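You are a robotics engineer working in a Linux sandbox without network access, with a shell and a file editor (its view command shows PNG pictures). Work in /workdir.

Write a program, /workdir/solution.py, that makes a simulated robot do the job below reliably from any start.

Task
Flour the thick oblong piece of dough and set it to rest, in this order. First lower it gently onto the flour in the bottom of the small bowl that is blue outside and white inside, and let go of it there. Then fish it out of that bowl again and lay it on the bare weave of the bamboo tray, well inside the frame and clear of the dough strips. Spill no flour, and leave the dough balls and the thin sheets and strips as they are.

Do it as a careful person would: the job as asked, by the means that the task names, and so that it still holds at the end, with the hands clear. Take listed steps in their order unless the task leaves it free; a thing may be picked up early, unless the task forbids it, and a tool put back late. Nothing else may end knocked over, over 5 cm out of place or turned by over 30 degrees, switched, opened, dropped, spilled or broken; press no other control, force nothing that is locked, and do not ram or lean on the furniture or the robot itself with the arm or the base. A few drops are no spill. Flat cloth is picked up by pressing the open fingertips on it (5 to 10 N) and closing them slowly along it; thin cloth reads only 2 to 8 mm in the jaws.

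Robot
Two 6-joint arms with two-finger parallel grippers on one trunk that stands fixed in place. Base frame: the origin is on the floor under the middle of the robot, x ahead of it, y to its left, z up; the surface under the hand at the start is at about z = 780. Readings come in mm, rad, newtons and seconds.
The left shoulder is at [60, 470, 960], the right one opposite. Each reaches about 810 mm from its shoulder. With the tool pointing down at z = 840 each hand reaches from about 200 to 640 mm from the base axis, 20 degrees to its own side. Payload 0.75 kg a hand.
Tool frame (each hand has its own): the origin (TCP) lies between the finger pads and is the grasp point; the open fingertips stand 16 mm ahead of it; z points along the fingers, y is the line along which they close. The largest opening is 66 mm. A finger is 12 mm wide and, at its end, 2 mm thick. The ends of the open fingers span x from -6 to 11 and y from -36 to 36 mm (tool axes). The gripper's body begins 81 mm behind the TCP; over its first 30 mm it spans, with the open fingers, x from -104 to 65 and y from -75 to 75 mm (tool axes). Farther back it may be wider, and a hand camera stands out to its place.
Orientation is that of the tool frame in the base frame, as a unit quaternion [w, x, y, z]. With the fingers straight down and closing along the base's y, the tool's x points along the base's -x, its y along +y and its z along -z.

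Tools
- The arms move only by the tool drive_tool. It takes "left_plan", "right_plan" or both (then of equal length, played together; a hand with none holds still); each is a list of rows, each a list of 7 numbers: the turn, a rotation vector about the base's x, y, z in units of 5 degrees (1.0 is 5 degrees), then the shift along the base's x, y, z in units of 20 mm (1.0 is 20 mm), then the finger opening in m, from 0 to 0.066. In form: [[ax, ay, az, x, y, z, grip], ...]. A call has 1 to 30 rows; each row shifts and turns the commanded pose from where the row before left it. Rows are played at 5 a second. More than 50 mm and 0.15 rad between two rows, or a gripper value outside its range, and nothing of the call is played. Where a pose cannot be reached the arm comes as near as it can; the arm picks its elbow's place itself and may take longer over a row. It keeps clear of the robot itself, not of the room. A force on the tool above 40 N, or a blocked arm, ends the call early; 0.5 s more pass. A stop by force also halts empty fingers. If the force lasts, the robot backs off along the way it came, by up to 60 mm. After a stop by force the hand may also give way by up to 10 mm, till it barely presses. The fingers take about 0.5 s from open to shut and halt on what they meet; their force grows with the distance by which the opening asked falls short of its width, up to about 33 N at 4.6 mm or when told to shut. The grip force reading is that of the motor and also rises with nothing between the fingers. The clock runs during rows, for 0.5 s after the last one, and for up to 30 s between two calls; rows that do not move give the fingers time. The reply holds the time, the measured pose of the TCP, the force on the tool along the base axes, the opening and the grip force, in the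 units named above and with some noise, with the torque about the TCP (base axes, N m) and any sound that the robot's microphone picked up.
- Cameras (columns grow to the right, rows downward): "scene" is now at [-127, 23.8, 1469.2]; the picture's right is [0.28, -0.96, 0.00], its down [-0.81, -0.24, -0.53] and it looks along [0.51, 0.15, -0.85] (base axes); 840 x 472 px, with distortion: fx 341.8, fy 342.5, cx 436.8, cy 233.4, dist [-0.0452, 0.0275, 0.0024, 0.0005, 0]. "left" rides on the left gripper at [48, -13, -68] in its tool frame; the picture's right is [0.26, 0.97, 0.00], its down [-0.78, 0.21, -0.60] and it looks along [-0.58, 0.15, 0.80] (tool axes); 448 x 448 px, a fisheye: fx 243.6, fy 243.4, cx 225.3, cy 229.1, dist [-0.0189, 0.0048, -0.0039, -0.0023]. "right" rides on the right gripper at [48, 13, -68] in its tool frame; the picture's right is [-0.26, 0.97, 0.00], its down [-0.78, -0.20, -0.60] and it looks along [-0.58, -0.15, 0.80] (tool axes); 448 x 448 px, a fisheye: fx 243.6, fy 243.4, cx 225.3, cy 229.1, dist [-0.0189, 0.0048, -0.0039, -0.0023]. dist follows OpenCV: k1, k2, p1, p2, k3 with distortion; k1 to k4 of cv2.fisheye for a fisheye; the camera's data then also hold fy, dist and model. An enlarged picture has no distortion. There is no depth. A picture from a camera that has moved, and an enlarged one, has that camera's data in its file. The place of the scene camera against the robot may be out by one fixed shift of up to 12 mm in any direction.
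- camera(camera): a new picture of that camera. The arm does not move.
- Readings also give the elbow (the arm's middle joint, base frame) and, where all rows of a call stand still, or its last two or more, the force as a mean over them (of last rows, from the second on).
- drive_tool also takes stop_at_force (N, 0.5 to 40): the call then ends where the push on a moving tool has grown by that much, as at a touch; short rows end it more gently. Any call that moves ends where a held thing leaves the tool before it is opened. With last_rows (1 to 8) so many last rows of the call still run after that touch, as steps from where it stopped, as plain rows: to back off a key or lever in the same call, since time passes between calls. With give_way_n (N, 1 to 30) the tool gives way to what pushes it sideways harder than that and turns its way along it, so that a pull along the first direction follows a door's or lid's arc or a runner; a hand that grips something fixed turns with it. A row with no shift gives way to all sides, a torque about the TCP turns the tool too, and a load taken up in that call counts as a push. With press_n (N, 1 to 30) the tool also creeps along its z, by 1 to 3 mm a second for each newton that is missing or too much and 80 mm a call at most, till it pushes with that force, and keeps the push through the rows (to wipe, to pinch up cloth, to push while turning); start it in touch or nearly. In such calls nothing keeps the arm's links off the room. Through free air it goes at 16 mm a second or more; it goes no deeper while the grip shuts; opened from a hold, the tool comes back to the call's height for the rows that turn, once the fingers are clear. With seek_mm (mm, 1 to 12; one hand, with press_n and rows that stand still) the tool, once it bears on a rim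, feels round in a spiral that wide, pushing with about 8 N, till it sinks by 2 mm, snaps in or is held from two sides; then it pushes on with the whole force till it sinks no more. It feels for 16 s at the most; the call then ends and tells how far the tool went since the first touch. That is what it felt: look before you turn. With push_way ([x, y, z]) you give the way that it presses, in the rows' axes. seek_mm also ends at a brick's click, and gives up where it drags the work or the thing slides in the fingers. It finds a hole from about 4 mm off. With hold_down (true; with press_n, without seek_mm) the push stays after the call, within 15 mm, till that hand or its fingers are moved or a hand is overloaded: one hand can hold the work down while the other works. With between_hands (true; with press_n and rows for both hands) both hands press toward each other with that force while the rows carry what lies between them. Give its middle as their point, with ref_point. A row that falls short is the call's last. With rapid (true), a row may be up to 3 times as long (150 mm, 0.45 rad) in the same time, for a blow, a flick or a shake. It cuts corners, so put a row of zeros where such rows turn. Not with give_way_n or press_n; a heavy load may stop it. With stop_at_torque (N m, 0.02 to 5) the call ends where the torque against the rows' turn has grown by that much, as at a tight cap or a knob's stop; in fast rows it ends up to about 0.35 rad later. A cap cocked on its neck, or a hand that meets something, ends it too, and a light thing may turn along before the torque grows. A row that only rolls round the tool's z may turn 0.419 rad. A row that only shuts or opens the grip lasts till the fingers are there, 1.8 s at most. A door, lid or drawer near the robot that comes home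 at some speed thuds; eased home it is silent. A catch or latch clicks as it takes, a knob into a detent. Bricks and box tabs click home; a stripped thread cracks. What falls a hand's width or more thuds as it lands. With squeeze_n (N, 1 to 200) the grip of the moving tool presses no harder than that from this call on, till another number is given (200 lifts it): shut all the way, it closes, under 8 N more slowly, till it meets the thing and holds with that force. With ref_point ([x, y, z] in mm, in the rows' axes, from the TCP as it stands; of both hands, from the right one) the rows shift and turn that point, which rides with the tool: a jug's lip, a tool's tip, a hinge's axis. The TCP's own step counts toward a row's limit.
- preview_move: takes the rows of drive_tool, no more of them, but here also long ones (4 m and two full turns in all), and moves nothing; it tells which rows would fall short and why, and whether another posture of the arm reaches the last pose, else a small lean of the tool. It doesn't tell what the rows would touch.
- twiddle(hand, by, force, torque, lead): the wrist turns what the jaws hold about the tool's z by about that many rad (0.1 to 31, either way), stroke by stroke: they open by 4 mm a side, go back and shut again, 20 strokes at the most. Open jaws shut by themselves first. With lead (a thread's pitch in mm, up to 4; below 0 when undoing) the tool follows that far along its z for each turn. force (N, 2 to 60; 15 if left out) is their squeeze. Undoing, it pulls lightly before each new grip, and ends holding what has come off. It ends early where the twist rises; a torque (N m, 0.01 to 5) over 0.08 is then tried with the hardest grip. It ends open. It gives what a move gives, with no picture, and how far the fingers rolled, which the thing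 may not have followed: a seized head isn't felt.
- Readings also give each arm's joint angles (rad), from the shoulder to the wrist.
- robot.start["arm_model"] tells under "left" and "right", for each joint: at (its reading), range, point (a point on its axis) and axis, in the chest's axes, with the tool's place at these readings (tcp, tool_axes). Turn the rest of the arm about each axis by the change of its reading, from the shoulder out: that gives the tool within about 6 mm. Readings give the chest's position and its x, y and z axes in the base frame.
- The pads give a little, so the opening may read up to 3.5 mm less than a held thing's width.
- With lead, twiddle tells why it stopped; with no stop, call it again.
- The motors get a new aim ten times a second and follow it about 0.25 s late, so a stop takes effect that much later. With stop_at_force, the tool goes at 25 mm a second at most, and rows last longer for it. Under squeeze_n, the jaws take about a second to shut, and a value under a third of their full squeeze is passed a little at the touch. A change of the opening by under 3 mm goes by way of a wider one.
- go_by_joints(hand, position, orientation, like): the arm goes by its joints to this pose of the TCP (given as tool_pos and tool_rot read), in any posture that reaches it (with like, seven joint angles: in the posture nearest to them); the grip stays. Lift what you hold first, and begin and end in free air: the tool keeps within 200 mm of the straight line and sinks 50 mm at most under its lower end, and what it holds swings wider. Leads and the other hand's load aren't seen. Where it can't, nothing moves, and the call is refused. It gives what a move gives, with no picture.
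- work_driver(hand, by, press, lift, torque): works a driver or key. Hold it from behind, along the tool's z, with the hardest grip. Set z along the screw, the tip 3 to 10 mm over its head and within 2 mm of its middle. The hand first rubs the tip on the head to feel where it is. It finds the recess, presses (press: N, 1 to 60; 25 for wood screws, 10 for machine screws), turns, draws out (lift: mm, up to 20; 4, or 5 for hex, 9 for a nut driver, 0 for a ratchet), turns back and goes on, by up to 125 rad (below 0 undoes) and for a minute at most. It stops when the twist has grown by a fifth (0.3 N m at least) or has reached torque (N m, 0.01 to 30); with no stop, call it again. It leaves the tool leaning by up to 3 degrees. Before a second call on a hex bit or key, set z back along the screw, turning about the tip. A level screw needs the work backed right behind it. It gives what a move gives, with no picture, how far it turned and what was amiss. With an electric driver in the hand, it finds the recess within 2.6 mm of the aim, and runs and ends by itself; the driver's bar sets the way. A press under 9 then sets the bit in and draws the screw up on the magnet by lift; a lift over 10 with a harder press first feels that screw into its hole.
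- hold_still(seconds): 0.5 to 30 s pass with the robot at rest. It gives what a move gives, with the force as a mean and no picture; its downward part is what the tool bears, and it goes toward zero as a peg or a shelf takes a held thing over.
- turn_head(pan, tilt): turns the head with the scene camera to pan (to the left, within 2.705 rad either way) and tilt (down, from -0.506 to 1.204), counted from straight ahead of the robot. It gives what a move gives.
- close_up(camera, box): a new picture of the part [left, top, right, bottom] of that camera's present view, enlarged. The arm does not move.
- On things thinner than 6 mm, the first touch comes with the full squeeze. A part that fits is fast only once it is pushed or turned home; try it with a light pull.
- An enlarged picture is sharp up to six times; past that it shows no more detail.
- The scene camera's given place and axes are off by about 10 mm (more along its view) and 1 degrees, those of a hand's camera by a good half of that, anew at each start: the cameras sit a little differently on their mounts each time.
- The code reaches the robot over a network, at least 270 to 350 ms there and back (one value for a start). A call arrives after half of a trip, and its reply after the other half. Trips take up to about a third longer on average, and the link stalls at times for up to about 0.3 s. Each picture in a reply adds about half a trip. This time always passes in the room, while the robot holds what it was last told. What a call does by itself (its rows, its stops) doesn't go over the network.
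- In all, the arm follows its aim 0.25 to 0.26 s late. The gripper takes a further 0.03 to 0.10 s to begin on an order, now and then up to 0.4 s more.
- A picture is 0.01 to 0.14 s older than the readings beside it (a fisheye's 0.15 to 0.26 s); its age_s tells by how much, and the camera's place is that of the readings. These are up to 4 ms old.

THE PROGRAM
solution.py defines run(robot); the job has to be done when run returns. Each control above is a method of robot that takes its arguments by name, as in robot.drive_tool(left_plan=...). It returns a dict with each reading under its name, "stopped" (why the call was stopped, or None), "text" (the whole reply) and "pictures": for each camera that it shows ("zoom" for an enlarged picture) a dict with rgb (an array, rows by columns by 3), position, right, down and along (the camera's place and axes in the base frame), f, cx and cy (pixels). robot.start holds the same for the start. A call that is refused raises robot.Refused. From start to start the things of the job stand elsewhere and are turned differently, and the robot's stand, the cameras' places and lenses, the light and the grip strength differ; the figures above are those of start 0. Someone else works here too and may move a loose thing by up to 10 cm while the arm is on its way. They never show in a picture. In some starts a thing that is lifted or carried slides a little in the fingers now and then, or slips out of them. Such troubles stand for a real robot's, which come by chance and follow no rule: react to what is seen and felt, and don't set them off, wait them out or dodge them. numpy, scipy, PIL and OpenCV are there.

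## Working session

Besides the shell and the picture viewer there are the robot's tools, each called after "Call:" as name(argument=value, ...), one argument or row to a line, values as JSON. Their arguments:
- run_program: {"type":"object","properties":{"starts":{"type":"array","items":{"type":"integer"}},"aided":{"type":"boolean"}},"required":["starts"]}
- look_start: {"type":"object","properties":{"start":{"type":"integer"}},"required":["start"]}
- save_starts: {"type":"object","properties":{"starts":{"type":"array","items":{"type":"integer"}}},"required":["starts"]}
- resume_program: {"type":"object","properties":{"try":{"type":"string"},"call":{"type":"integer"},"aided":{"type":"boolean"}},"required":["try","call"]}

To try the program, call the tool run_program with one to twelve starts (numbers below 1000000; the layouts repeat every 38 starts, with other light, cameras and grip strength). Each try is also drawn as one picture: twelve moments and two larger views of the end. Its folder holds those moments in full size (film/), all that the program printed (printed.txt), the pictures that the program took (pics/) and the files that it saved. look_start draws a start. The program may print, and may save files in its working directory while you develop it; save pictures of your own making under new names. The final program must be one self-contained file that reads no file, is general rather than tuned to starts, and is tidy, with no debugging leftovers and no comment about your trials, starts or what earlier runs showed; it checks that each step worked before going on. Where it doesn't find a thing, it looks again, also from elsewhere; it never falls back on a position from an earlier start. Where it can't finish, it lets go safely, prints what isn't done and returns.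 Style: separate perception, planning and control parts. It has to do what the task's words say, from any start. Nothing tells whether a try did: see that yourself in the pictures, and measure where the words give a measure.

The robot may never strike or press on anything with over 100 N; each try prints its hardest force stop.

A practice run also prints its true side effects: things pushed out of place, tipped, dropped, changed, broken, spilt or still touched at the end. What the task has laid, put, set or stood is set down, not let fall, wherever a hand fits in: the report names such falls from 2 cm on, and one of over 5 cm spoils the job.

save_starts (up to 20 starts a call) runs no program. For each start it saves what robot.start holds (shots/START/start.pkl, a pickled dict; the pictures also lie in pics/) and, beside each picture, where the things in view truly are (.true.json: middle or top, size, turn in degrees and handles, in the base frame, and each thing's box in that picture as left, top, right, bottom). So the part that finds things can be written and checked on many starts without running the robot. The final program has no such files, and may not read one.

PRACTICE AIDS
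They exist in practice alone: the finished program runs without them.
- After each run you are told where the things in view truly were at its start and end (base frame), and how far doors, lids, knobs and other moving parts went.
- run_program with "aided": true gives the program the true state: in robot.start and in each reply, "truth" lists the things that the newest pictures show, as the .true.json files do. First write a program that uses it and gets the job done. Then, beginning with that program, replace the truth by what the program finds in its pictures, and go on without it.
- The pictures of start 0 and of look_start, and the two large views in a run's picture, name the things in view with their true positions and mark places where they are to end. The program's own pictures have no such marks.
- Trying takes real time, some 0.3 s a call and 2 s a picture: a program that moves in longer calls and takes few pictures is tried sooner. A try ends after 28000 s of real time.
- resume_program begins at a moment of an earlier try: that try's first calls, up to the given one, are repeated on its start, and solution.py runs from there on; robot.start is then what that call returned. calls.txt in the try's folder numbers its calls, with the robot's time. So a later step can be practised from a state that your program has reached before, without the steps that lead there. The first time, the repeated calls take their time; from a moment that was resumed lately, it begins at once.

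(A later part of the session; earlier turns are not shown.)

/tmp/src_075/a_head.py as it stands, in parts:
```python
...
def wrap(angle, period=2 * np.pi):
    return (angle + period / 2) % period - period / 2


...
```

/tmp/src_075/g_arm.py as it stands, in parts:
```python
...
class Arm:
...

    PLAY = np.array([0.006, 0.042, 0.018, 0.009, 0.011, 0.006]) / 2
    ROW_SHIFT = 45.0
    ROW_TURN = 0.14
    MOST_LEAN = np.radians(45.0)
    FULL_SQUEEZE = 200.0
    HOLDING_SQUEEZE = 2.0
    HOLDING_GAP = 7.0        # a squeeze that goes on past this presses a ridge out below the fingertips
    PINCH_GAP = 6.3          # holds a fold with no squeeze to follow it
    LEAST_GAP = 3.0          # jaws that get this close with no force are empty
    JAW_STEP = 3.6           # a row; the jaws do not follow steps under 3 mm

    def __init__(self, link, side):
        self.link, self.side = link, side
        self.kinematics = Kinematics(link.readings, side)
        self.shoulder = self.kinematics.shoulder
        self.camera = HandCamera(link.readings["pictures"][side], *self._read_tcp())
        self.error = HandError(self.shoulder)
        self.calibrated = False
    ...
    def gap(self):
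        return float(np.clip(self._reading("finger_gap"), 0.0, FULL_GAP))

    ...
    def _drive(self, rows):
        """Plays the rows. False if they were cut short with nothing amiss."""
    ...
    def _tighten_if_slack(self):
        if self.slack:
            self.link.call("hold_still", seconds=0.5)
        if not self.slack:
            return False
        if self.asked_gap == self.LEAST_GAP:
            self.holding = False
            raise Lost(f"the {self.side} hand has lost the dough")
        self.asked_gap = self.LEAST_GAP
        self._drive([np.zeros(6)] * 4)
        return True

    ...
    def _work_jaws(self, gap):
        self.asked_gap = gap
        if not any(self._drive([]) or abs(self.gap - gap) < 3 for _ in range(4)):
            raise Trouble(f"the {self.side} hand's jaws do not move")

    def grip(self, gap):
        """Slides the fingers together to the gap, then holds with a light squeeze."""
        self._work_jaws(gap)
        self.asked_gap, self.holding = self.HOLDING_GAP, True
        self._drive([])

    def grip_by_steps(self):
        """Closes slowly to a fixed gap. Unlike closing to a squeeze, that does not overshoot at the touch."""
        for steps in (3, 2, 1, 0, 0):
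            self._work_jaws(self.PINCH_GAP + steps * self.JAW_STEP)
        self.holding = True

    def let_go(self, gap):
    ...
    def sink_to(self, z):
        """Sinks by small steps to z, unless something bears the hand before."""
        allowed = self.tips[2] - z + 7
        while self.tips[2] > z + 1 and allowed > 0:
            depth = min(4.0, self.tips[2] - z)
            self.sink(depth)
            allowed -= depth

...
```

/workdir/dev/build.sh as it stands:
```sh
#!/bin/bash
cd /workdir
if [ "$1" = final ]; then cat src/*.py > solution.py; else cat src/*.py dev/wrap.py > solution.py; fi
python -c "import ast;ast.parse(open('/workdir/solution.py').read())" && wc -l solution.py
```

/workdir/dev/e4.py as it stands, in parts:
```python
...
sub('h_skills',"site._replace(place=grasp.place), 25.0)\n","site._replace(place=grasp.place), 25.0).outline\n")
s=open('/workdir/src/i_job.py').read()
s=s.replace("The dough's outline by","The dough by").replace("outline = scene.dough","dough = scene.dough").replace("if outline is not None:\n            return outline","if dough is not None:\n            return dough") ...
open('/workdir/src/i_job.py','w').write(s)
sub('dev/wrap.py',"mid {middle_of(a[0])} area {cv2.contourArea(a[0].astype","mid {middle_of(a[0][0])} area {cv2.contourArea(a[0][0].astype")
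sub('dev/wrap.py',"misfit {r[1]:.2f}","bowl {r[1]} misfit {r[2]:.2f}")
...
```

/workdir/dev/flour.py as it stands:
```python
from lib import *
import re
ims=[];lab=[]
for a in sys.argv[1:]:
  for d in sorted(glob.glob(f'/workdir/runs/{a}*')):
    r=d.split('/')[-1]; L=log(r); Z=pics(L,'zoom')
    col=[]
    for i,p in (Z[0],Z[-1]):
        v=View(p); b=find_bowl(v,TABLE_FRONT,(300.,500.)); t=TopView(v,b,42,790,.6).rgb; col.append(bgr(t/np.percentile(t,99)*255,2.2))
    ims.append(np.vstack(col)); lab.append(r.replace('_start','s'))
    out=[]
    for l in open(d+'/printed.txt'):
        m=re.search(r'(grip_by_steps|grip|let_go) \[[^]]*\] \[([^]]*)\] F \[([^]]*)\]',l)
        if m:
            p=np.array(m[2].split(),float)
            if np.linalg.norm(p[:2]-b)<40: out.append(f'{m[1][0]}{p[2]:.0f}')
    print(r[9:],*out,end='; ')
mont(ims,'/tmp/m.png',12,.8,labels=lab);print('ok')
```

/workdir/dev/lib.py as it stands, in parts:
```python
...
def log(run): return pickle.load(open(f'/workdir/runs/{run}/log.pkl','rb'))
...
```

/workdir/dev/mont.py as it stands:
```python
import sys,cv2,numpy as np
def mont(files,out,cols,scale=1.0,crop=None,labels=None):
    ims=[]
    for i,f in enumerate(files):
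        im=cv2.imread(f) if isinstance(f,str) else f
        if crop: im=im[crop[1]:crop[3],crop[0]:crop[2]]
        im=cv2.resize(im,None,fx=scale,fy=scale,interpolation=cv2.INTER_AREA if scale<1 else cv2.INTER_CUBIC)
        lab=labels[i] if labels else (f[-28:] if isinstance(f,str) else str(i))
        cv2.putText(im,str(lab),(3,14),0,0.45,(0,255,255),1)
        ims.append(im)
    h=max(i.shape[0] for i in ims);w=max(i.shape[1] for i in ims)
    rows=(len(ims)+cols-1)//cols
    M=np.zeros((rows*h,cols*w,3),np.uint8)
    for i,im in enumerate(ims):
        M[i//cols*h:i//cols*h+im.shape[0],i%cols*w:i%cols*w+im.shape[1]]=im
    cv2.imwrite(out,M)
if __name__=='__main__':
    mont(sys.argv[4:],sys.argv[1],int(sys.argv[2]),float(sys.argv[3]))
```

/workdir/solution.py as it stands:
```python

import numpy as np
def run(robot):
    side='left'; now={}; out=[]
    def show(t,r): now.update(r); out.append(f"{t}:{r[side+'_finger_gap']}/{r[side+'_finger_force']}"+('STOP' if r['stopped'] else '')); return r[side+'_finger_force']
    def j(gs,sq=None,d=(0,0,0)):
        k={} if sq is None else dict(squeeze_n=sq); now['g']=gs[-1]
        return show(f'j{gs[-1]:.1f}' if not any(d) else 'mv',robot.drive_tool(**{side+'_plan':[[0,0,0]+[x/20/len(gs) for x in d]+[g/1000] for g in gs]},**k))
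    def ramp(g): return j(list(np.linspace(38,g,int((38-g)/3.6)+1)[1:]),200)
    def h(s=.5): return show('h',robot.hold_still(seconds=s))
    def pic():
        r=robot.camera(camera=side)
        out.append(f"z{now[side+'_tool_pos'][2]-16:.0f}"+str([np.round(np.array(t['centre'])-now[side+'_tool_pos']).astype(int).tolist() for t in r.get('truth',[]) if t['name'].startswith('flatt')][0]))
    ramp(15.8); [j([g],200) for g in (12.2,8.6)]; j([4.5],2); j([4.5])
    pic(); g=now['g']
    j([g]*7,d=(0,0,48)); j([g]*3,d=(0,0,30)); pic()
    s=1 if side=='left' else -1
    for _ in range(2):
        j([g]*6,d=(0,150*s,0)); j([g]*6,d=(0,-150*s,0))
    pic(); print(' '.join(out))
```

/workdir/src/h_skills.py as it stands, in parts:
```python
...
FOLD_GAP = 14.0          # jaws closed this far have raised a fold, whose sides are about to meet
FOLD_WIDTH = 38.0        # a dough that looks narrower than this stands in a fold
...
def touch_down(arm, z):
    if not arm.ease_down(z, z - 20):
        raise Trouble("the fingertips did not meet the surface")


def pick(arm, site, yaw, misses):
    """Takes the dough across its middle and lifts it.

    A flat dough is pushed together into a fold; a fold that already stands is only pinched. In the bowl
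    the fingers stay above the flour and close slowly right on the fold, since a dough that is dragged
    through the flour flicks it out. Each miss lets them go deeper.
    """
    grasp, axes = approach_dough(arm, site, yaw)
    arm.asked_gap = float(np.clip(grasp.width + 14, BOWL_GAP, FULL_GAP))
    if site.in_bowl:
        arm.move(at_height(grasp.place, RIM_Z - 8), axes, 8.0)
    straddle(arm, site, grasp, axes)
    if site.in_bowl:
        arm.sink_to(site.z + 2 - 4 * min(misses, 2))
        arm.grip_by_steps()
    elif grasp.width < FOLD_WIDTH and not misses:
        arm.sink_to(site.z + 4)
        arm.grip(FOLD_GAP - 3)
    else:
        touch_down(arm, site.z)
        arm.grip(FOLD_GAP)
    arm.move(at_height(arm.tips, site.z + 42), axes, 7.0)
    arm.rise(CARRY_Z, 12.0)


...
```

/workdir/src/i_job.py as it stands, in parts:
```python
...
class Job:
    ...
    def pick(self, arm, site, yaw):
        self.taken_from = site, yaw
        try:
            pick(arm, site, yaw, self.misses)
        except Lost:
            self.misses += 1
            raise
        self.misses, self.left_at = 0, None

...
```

```bash
cd /workdir/dev; cat > hf.py <<'E'
from lib import *
for a in sys.argv[1:]:
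  for d in sorted(glob.glob(f'/workdir/runs/{a}*')):
    r=d.split('/')[-1]; L=log(r); out=[]; cur=[]; h=None
    for i,(n,k,rep) in enumerate(L):
        if n!='drive_tool': continue
        h='left' if 'left_plan' in k else 'right'; P=np.array(k[h+'_plan']); g=P[-1][6]*1000
        if g<8:
            if np.abs(P[:,:6]).sum()>0: cur.append((rep[h+'_finger_gap'],rep[h+'_finger_force'],g))
        elif cur: out.append(np.array(cur)); cur=[]
    print(r[-3:],' | '.join(f'{c[0,2]:.1f}: {c[0,0]:.1f}>{c[-1,0]:.1f} F{np.median(c[:,1]):.1f}/{c[:,1].min():.1f}' for c in out))
E
python hf.py 064 075 096
```

```text
104 7.0: 10.7>6.2 F3.3/0.7 | 7.0: 6.4>6.6 F2.5/2.0
105 7.0: 8.0>7.8 F1.8/1.1 | 7.0: 8.1>6.7 F1.2/0.6
106 7.0: 8.8>8.7 F2.2/1.5 | 7.0: 9.1>6.2 F1.4/0.9
107 7.0: 11.4>11.2 F1.6/1.0 | 7.0: 10.7>5.9 F2.3/1.4
108 7.0: 11.0>6.6 F3.2/0.9 | 7.0: 6.6>7.1 F1.3/0.8
110 7.0: 10.1>10.1 F1.5/0.9 | 7.0: 9.1>9.0 F1.9/1.6 | 7.0: 11.1>6.7 F1.4/0.2
111 7.0: 10.6>10.5 F1.7/1.2 | 7.0: 10.2>10.1 F1.4/0.9
112 7.0: 10.7>11.0 F1.4/1.1 | 7.0: 9.7>9.6 F1.3/0.9
114 7.0: 7.7>7.5 F2.6/1.9 | 7.0: 8.4>7.7 F1.4/0.8 | 7.0: 7.3>4.9 F2.9/0.4
117 7.0: 10.6>10.5 F1.7/1.1 | 7.0: 10.5>5.9 F2.4/1.6
129 7.0: 11.2>11.2 F1.5/0.9 | 7.0: 10.8>10.8 F1.5/1.2
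133 7.0: 13.9>11.2 F1.9/1.0 | 7.0: 11.0>10.8 F1.3/0.9 | 7.0: 8.3>7.8 F2.4/1.9
218 7.0: 6.6>6.4 F3.5/2.8 | 6.3: 5.9>5.9 F1.2/1.0
223 7.0: 9.2>8.5 F2.2/1.8 | 7.0: 7.2>7.2 F1.1/0.2 | 6.3: 6.9>7.0 F0.9/0.6
228 7.0: 10.5>10.4 F2.0/1.5 | 7.0: 7.7>7.4 F2.6/2.2 | 6.3: 6.4>6.4 F1.5/1.0
234 7.0: 12.7>12.6 F1.4/1.1 | 7.0: 7.1>7.0 F3.0/2.6 | 6.3: 6.4>6.4 F1.3/0.9
236 7.0: 12.3>12.3 F1.3/1.0 | 7.0: 10.7>10.6 F1.6/1.2 | 6.3: 6.7>4.5 F1.3/0.4
242 7.0: 13.4>8.1 F2.6/1.1 | 6.3: 6.8>6.1 F1.1/0.6 | 7.0: 6.8>4.0 F3.4/0.2
247 7.0: 12.3>12.2 F1.4/1.0 | 6.3: 6.4>6.4 F1.8/1.4 | 7.0: 7.6>7.0 F0.9/0.5
252 7.0: 9.7>9.6 F1.9/1.6 | 7.0: 7.6>7.2 F2.8/2.4 | 6.3: 6.4>3.3 F2.6/0.4
253 7.0: 10.8>10.8 F1.8/1.0 | 7.0: 10.8>10.8 F1.3/0.6 | 6.3: 6.1>6.1 F1.8/1.6
254 
261 7.0: 7.9>7.9 F1.7/1.1 | 7.0: 7.2>7.2 F1.6/1.4 | 6.3: 6.4>6.4 F0.6/0.4
265 7.0: 13.9>10.3 F1.8/1.4 | 7.0: 7.7>7.1 F2.7/2.3 | 6.3: 6.8>6.8 F2.7/2.0
254 7.0: 9.7>9.7 F2.1/1.2 | 7.0: 10.1>6.6 F1.4/0.8 | 6.3: 5.9>5.9 F2.2/1.7
266 7.0: 11.6>11.5 F1.5/0.9 | 7.0: 11.1>11.1 F1.4/1.1 | 6.3: 6.1>6.0 F0.7/0.5
267 7.0: 12.0>11.6 F1.3/0.8 | 6.3: 6.3>6.3 F1.1/0.5
271 7.0: 10.7>10.7 F1.3/1.1 | 6.3: 6.0>6.0 F1.6/1.2
272 7.0: 9.9>9.5 F1.8/1.0 | 7.0: 7.1>7.1 F1.3/0.8 | 6.3: 6.3>6.3 F1.4/1.0
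274 7.0: 6.6>6.6 F1.1/0.6 | 7.0: 6.2>6.5 F0.8/0.4 | 6.3: 6.6>6.6 F0.8/0.5
277 7.0: 7.0>7.0 F2.1/1.5 | 6.3: 6.0>6.0 F1.1/0.1
278 7.0: 13.6>9.4 F1.9/1.2 | 6.3: 5.8>5.8 F1.4/1.1
280 7.0: 7.1>7.1 F1.7/1.3 | 6.3: 6.0>5.9 F1.1/0.7 | 7.0: 6.9>6.9 F0.6/0.1 | 7.0: 7.1>3.2 F2.3/0.3
285 7.0: 8.4>8.3 F2.4/2.0 | 6.3: 6.5>6.9 F1.0/0.6 | 7.0: 7.1>7.3 F1.5/1.1
290 7.0: 11.0>10.9 F1.6/1.0 | 7.0: 10.9>10.9 F1.6/1.3 | 6.3: 6.2>6.1 F0.8/0.6
294 7.0: 11.0>11.0 F1.5/0.5 | 6.3: 6.5>6.9 F0.4/0.0 | 7.0: 7.6>7.6 F1.1/0.8
```

```bash
cd /workdir; cp -r src /tmp/src_096; python - <<'E'
import re
def sub(f,a,b):
    s=open(f).read(); assert s.count(a)==1,(f,a,s.count(a)); open(f,'w').write(s.replace(a,b))
g='src/g_arm.py'
sub(g,"""    PINCH_GAP = 6.3          # holds a fold with no squeeze to follow it
    LEAST_GAP = 3.0          # jaws that get this close with no force are empty
""","""    NECK_GAP = 8.6           # here the jaws meet a fold that has been held before
    PINCH_GAP = 4.5          # jaws that get this close with no force are empty
    LEAST_GAP = 3.0
""")
sub(g,"if self.asked_gap == self.LEAST_GAP:","if self.asked_gap <= self.PINCH_GAP:")
sub(g,'''    def grip(self, gap):
        """Slides the fingers together to the gap, then holds with a light squeeze."""
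        self._work_jaws(gap)
        self.asked_gap, self.holding = self.HOLDING_GAP, True
        self._drive([])

    def grip_by_steps(self):
        """Closes slowly to a fixed gap. Unlike closing to a squeeze, that does not overshoot at the touch."""
        for steps in (3, 2, 1, 0, 0):
            self._work_jaws(self.PINCH_GAP + steps * self.JAW_STEP)
        self.holding = True
''','''    def _squeeze(self, gap):
        self.asked_gap, self.holding = gap, True
        self._drive([])

    def grip(self, gap):
        """Slides the fingers together to the gap, then holds with a light squeeze."""
        self._work_jaws(gap)
        self._squeeze(self.HOLDING_GAP)

    def pinch(self):
        """Closes on a standing fold by steps, so as not to jolt it, then follows the yielding dough with a squeeze."""
        for steps in (2, 1, 0):
            self._work_jaws(self.NECK_GAP + steps * self.JAW_STEP)
        self._squeeze(self.PINCH_GAP)
        self._drive([])
''')
h='src/h_skills.py'
sub(h,"def pick(arm, site, yaw, misses):","def pick(arm, site, yaw, misses, floured):")
sub(h,'''    A flat dough is pushed together into a fold; a fold that already stands is only pinched. In the bowl
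    the fingers stay above the flour and close slowly right on the fold, since a dough that is dragged
    through the flour flicks it out. Each miss lets them go deeper.
''','''    A flat dough is pushed together into a fold; a fold that already stands is only squeezed, and more
    closely once it has been in the bowl, since each hold leaves it thinner. In the bowl the fingers stay
    above the flour and close slowly right on the fold, since a dough that is dragged through the flour
    flicks it out. Each miss lets them go deeper.
''')
sub(h,'''    if site.in_bowl:
        arm.sink_to(site.z + 2 - 4 * min(misses, 2))
        arm.grip_by_steps()
    elif grasp.width < FOLD_WIDTH and not misses:
        arm.sink_to(site.z + 4)
        arm.grip(FOLD_GAP - 3)
    else:
        touch_down(arm, site.z)
        arm.grip(FOLD_GAP)
''','''    standing = grasp.width < FOLD_WIDTH
    if site.in_bowl:
        arm.sink_to(site.z + 2 - 4 * min(misses, 2))
    elif standing and not misses:
        arm.sink_to(site.z + 4)
    else:
        touch_down(arm, site.z)
    if site.in_bowl or (standing and floured):
        arm.pinch()
    else:
        arm.grip(FOLD_GAP - 3 if standing else FOLD_GAP)
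''')
sub('src/i_job.py',"pick(arm, site, yaw, self.misses)\n        except","pick(arm, site, yaw, self.misses, self.floured)\n        except")
sub('dev/wrap.py',"grip_by_steps","pinch")
E
grep -n "grip_by_steps" dev/*.py | cut -c1-100; cat src/f_plan.py; cat dev/mock.py | head -120
```

```text
dev/flour.py:13:        m=re.search(r'(grip_by_steps|grip|let_go) \[[^]]*\] \[([^]]*)\] F \[([^]]*)\
dev/px.py:7:    k=[i for i,l in enumerate(ls) if 'grip_by_steps' in l]


# ======================================================================
# Planning
# ======================================================================

Grasp = namedtuple("Grasp", "place yaw width")
Site = namedtuple("Site", "place z in_bowl crease", defaults=[None])
Crease = namedtuple("Crease", "offset yaw")      # the line where the jaws let go, from the middle of the bowl

OPEN_LEAN = np.radians(30.0)     # the most that the fingers lean on open ground
BOWL_LEAN = np.radians(20.0)     # and in the bowl, where more would bring the hand onto the rim
LEAN_SLACK = np.radians(6.0)     # allowed on top where a close look moves the goal
CREASE_WIDTH = 24.0              # the most that the fold spreads at the fingertips' level once it is let go


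def site_at(scene, place):
    if np.linalg.norm(place - scene.bowl) < 50:
        return Site(scene.bowl, BOWL_Z, True)
    on_tray = depth_inside(cv2.convexHull(np.float32(scene.weave)), [place])[0] > 0
    return Site(place, WEAVE_Z if on_tray else TABLE_Z, False)


def posture(arm, site, yaw):
    """Axes and least lean of a hand whose level jaws close across the yaw."""
    tips = at_height(site.place, site.z)
    middle = outward_yaw(arm, site.place) + np.pi
    heading = middle + wrap(yaw - middle, np.pi)
    for lean in np.radians(np.arange(0.0, 45.0, 0.5)):
        axes = tool_axes(heading, -lean)
        if arm.spare_reach(tips, axes) >= 0:
            break
    return axes, lean


def outward_yaw(arm, place):
    return bearing(place - arm.shoulder[:2])


def lean_at(arm, site, yaw=None):
    return posture(arm, site, outward_yaw(arm, site.place) if yaw is None else yaw)[1]


def can_work_at(arm, site, yaw=None):
    return lean_at(arm, site, yaw) <= (BOWL_LEAN if site.in_bowl else OPEN_LEAN)


def yaw_for(arms, site):
    """The way to lay the dough so that each of the arms that can work there does so with little lean."""
    arms = [arm for arm in arms if can_work_at(arm, site)] or arms[:1]

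    def cost(yaw):
        turns = [wrap(yaw - outward_yaw(arm, site.place), np.pi) for arm in arms]
        return max(lean_at(arm, site, yaw) for arm in arms) + 0.02 * np.sum(np.square(turns))

    return min(np.radians(np.arange(0.0, 180.0, 5.0)), key=cost)


def span_across(outline, place, yaw, band):
    """The dough's two edges along the closing line, within a band about that line."""
    along, across = ((outline - place) @ np.array([direction(yaw), direction(yaw + np.pi / 2)]).T).T
    across = across[np.abs(along) < band]
    return (across.min(), across.max()) if len(across) else (-FULL_GAP, FULL_GAP)


def centred_grasp(outline, place, yaw, band):
    low, high = span_across(outline, place, yaw, band)
    return Grasp(place + direction(yaw + np.pi / 2) * (low + high) / 2, yaw, high - low)


def plan_grasp(dough, crease=None):
    """Across the dough where it is narrowest near its middle; in a bowl, always across its length."""
    outline, bowl = dough
    middle = middle_of(outline)
    yaws = np.radians(np.arange(0.0, 180.0, 2.0))
    if bowl is not None:
        moments = cv2.moments(cv2.convexHull((outline - middle).astype(np.float32)))
        yaws = [bearing((moments["mu20"] - moments["mu02"], 2 * moments["mu11"])) / 2]
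    grasps = [centred_grasp(outline, middle + shift * direction(yaw), yaw, 8.0)
              for yaw in yaws for shift in np.arange(-12.0, 12.1, 2.0)]
    best = min(grasps, key=lambda grasp: grasp.width + 0.03 * np.sum((grasp.place - middle) ** 2))
    return best if crease is None else onto_crease(best, bowl, crease)


def onto_crease(grasp, bowl, crease):
    """The grasp moved to where the jaws let go, which is more exact, unless the dough has shifted since."""
    across = direction(crease.yaw + np.pi / 2)
    shift = (bowl + crease.offset - grasp.place) @ across
    if abs(shift) > 8 or abs(wrap(grasp.yaw - crease.yaw, np.pi)) > 0.25:
        return grasp
    return Grasp(grasp.place + shift * across, crease.yaw, min(grasp.width, CREASE_WIDTH))


def overreach(arm, places):
    return np.maximum(0.0, np.linalg.norm(places - arm.shoulder[:2], axis=-1) - arm.kinematics.reach + 10)


def tray_site(arms, weave):
    """A place on the bare weave, far from the frame and the strips and in easy reach."""
    places = grid(middle_of(weave), 220.0, 8.0)
    room = depth_inside(weave, places)
    strain = np.min([overreach(arm, places) for arm in arms], axis=0)
    score = np.minimum(room, 90 + 0.4 * (room - 90)) - 0.004 * strain ** 2
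    return Site(places[np.argmax(score)], WEAVE_Z, False)


def relay_site(arms, scene, dough):
    """Bare table where one hand can leave the dough for the other."""
    places = grid(TABLE_FRONT + (50.0, 0.0), (70.0, 200.0), 8.0)
    room = lookup(scene.free_room(dough), scene.top.pixel(places)[None])[0]
    room = np.minimum(room, np.linalg.norm(places - scene.bowl, axis=1) - RIM_RADIUS - 15)
    score = np.minimum(room, 75 + 0.1 * (room - 75)) - sum(0.002 * overreach(arm, places) ** 2 for arm in arms)
    return Site(places[np.argmax(score)], TABLE_Z, False)


def detour(scene, start, goal):
    """A point to pass on the way, so that the load stays over the table and the tray."""
    top = scene.top
    free = bare_table(top) | (np.linalg.norm(top.xy - start, axis=-1) < DOUGH_RADIUS + 10)
    free |= ndimage.distance_transform_edt(~top.mask(scene.weave)) * top.step < 50
    sight = at_height(scene.bowl, RIM_Z) - scene.view.position
    behind_bowl = scene.bowl + sight[:2] * (TABLE_Z - RIM_Z) / sight[2]
    free |= np.linalg.norm(top.xy - behind_bowl, axis=-1) < RIM_RADIUS + 22
    room = ndimage.distance_transform_edt(free) * top.step
    points = grid((start + goal) / 2, np.abs(goal - start) / 2, 15.0)
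    cost = 0.0
    for end in (start, goal):
        leg = np.linspace(end, points, 20)
        crowding = np.maximum(0.0, 1 - lookup(room, top.pixel(leg)) / 90).mean(0)
        cost = cost + np.linalg.norm(points - end, axis=1) * (1 + 4 * crowding)
    return points[np.argmin(cost)]
"""Crude offline stand-in: ideal arms, flat scene. usage: mock.py event[,event] [bowlx bowly]"""
import sys,os,io,contextlib,lib
from lib import *
L=log('019_start1'); S=L[0][2]; ZO=L[5][2]['pictures']['zoom']; SC=L[4][2]['pictures']['scene']
TEX=TopView(View(ZO),(600,130),(520,800),789,2.); sc=Scene(View(ZO))
T=TEX.rgb.copy(); wood=np.median(T[bare_table(TEX)],0); T[~TEX.seen]=wood
for c,r in((sc.bowl+(25,5),125),(middle_of(sc.dough(np.array([[60,-470,0]]),None).outline),60)): T[np.linalg.norm(TEX.xy-c,axis=-1)<r]=wood
TRAY=ndimage.distance_transform_edt(~TEX.mask(cv2.convexHull(np.float32(sc.weave))[:,0]))*2<70
def rays(p):
    v=View(p); h,w=v.rgb.shape[:2]; g=np.stack(np.meshgrid(np.arange(w),np.arange(h)),-1); n=(g-v.centre)/v.focal
    if not v.fisheye: return np.dstack([n,np.ones((h,w))])
    r=np.linalg.norm(n,axis=-1)+1e-9; A=np.linspace(0,1.4,200); a=np.interp(r,v._fisheye_radius(A),A)
    return np.dstack([n*(np.sin(a)/r)[...,None],np.cos(a)])
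class M:
    class Refused(Exception): pass
    def __init__(s,ev,bowl):
        s.ev=set(ev); s.bowl=np.array(bowl,float); s.d=np.array([427.,-215,780]); s.yaw=np.pi/2; s.pinched=False; s.held=None; s.tray=np.zeros(2); s.n=0; s.picks=0
        s.P={h:pose(S,h) for h in('left','right')}; s.g={h:66. for h in s.P}; s.start=S
        s.C={h:HandCamera(S['pictures'][h],*s.P[h]) for h in s.P}; s.R={h:rays(S['pictures'][h]) for h in s.P}; s.R['zoom']=rays(ZO)
    def tips(s,h): return s.P[h][0]+s.P[h][1]@TIPS
    def floor(s,p):
        if np.linalg.norm(p[:2]-s.bowl)<70: return 788.5
        return 789. if lookup(TRAY,TEX.pixel(p[:2]-s.tray)[None,None])[0,0]>.5 else 780.
    def fire(s,e,c):
        if e in s.ev and c: s.ev.remove(e); print('  EVENT',e,file=sys.stderr); return True
    def reply(s,stop=None):
        r={k:v for k,v in S.items() if k not in('pictures','truth')}; s.n+=1; r.update(t=s.n,stopped=stop,text='')
        for h,(p,R) in s.P.items():
            r[h+'_tool_pos']=p.tolist(); r[h+'_tool_rot']=np.roll(Rotation.from_matrix(R).as_quat(),1).tolist(); r[h+'_finger_gap']=max(s.g[h],9. if s.held==h else 0); r[h+'_finger_force']=4.*(s.held==h)
        return r
    def drop(s):
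        s.held=None; f=s.floor(s.d); print(f'  released at {s.d.round()} fall {s.d[2]-f:.0f} bowl off {np.linalg.norm(s.d[:2]-s.bowl):.0f}',file=sys.stderr); s.d[2]=f
        if f==788.5: s.d[:2]=s.bowl+np.clip(s.d[:2]-s.bowl,-8,8)
    def drive_tool(s,left_plan=None,right_plan=None,**k):
        h='left' if left_plan else 'right'; rows=left_plan or right_plan; assert 1<=len(rows)<=30; json.dumps(rows)
        for r in rows:
            r=np.array(r); assert np.linalg.norm(r[3:6])*20<=50 and np.radians(np.linalg.norm(r[:3])*5)<=.15 and 0<=r[6]<=.066,r
            p,R=s.P[h]; t0=s.tips(h); h0=split_axes(R)[0]; s.P[h]=(p+r[3:6]*20,rotation(np.radians(r[:3]*5))@R); t=s.tips(h)
            s.P[h][0][2]+=max(0,s.floor(t)-t[2]); t=s.tips(h); g0,s.g[h]=s.g[h],r[6]*1000
            if t[2]<848 and 50<np.linalg.norm(t[:2]-s.bowl)<95: print('  HIT BOWL',t,file=sys.stderr)
            if s.held==h:
                s.d=s.d+t-t0; s.yaw+=split_axes(s.P[h][1])[0]-h0
                if s.g[h]>12: s.drop()
                elif s.fire('slip1',t[2]>860 and t[1]>-120) or s.fire('slipbowl',t[2]>860 and np.linalg.norm(t[:2]-s.bowl)<20) or s.fire('slip2',t[1]>280) or s.fire('sliptray',t[0]>610 and t[1]>200) or s.fire('sliplow',t[2]>805) or ('slipalways' in s.ev and t[2]>805):
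                    s.drop(); return s.reply('stopped: the held thing left the tool')
            elif s.g[h]<12<=g0 and np.linalg.norm(t-s.d)<22 and not s.held: s.held=h; s.pinched=True; s.picks+=1; print('  picked',h,(t-s.d).round(1),file=sys.stderr)
            if s.fire('dough',np.linalg.norm(t-s.d)<150) or s.fire('doughlate',np.linalg.norm(t-s.d)<45): s.d+=(-80,55,0); s.yaw+=.4
            if s.fire('bowl',np.linalg.norm(t[:2]-s.bowl)<150) or s.fire('bowl2',s.held and np.linalg.norm(t[:2]-s.bowl)<150) or s.fire('bowl3',s.picks and h=='left' and np.linalg.norm(t[:2]-s.bowl)<150):
                if not s.held and np.linalg.norm(s.d[:2]-s.bowl)<30: s.d[:2]+=(-10,-99)
                s.bowl+=(-10,-99)
            if s.fire('bowlfar',s.held and np.linalg.norm(t[:2]-s.bowl)<150): s.bowl+=(35,93)
            if s.fire('tray',s.held and t[1]>250): s.tray+=(-50,80)
            if s.fire('force',s.held and t[2]>860 and t[1]>-150): return s.reply('stopped: the arm is blocked')
        return s.reply()
    def hold_still(s,seconds): assert seconds>=.5; return s.reply()
    def turn_head(s,pan,tilt): return s.reply()
    def render(s,p,pos,ax,R):
        D=R@ax.T; D[...,2]=np.minimum(D[...,2],-1e-3); at=lambda z:pos[:2]+D[...,:2]*((z-pos[2])/D[...,2:])
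        q=at(789.); im=lookup(T,TEX.pixel(q)); im[lookup(TRAY,TEX.pixel(q))>.5]=wood; m=lookup(TRAY,TEX.pixel(q-s.tray))>.5; im[m]=lookup(T,TEX.pixel(q-s.tray))[m]
        for z,r in((800,48),(818,61),(832,68),(840,72)): im[np.linalg.norm(at(z)-s.bowl,axis=-1)<r]=(20,50,110)
        rim=np.linalg.norm(at(848.)-s.bowl,axis=-1)<74; im[rim]=(225,222,212)
        q=at(s.d[2]+7)-s.d[:2]; a=np.abs(q@direction(s.yaw)); b=np.abs(q@direction(s.yaw+np.pi/2))
        im[((a<46)&(b<np.clip(a,8,26))) if s.pinched else (a<38)&(b<30.5)]=(225,215,140)
        return dict(p,rgb=im,position=pos.tolist(),right=ax[:,0].tolist(),down=ax[:,1].tolist(),along=ax[:,2].tolist())
    def done(s,p): p['rgb']=np.clip(cv2.GaussianBlur(p['rgb'],(0,0),.7)+np.random.normal(0,1,p['rgb'].shape),0,255).astype(np.uint8); return p
    def camera(s,camera):
        if camera=='scene': return dict(pictures=dict(scene=SC))
        c=s.C[camera]; p=s.render(S['pictures'][camera],*c.pose(s.tips(camera),s.P[camera][1]),s.R[camera])
        for f in c._both_fingers(c.OUTLINE,s.reply()[camera+'_finger_gap']): cv2.fillPoly(p['rgb'],[np.round(c._pixels(np.concatenate([np.linspace(f[i],f[(i+1)%4],9) for i in range(4)]),np.zeros(6))).astype(np.int32)],(30,30,30))
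        return dict(pictures={camera:s.done(p)})
    def close_up(s,camera,box):
        if camera!='scene':
            assert box[2]>box[0] and box[3]>box[1]
            R=s.R[camera]; a,b=R[box[1],box[0]],R[box[3]-1,box[2]-1]; a=a[:2]/a[2]; b=b[:2]/b[2]; f=448/(b-a).max(); c=224-f*(a+b)/2
            p={k:v for k,v in S['pictures'][camera].items() if k not in('fy','dist','model')}; p.update(f=f,cx=c[0],cy=c[1])
            return dict(pictures=dict(zoom=s.done(s.render(p,*s.C[camera].pose(s.tips(camera),s.P[camera][1]),rays(p)))))
        return dict(pictures=dict(zoom=s.done(s.render(ZO,*camera_pose(ZO),s.R['zoom']))))
os.chdir('/tmp'); G={}; exec(open('/workdir/solution.py').read(),G); G['Arm'].PLAY*=.1
for ev in sys.argv[1].split():
    print('##',ev,file=sys.stderr); m=M(ev.split(','),sys.argv[2:4] or (300,90)); out=io.StringIO()
    with contextlib.redirect_stdout(out): G['run'](m)
    o=out.getvalue(); open('/tmp/mock.txt','w').write(o)
    if 'Traceback' in o: print(o[o.index('Traceback'):].strip()[-900:],file=sys.stderr)
    print(*[l for l in o.split('\n') if l.startswith(('Look','Done','Not'))][-6:],m.n,'calls',sep=' | ',file=sys.stderr)
```

```bash
cd /workdir/dev; sed -i 's/(grip_by_steps|grip|let_go)/(grip_by_steps|pinch|grip|let_go)/' flour.py; ./build.sh; python mock.py "none slip2" 2>&1 | tail -14; python - <<'E'
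print([(s,s%38) for s in range(295,345)])
E
```

```text
1426 solution.py
  picked right [0.2 0.1 2.9]
  released at [300.  89. 801.] fall 13 bowl off 1
  picked left [ 0.1  1.1 16.6]
  released at [625. 379. 780.] fall -9 bowl off 434
Done: the floured dough rests on the tray's bare weave. | 92 | calls
## slip2
  picked right [0.  0.4 3. ]
  released at [300.  89. 802.] fall 13 bowl off 1
  picked left [ 0.4  3.  16.5]
  EVENT slip2
  released at [355. 286. 857.] fall 77 bowl off 203
  picked left [ 0.9 -0.4  4. ]
  released at [624. 380. 793.] fall 4 bowl off 435
Looking again, since the left hand has lost the dough. | Done: the floured dough rests on the tray's bare weave. | 118 | calls
[(295, 29), (296, 30), (297, 31), (298, 32), (299, 33), (300, 34), (301, 35), (302, 36), (303, 37), (304, 0), (305, 1), (306, 2), (307, 3), (308, 4), (309, 5), (310, 6), (311, 7), (312, 8), (313, 9), (314, 10), (315, 11), (316, 12), (317, 13), (318, 14), (319, 15), (320, 16), (321, 17), (322, 18), (323, 19), (324, 20), (325, 21), (326, 22), (327, 23), (328, 24), (329, 25), (330, 26), (331, 27), (332, 28), (333, 29), (334, 30), (335, 31), (336, 32), (337, 33), (338, 34), (339, 35), (340, 36), (341, 37), (342, 0), (343, 1), (344, 2)]
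```

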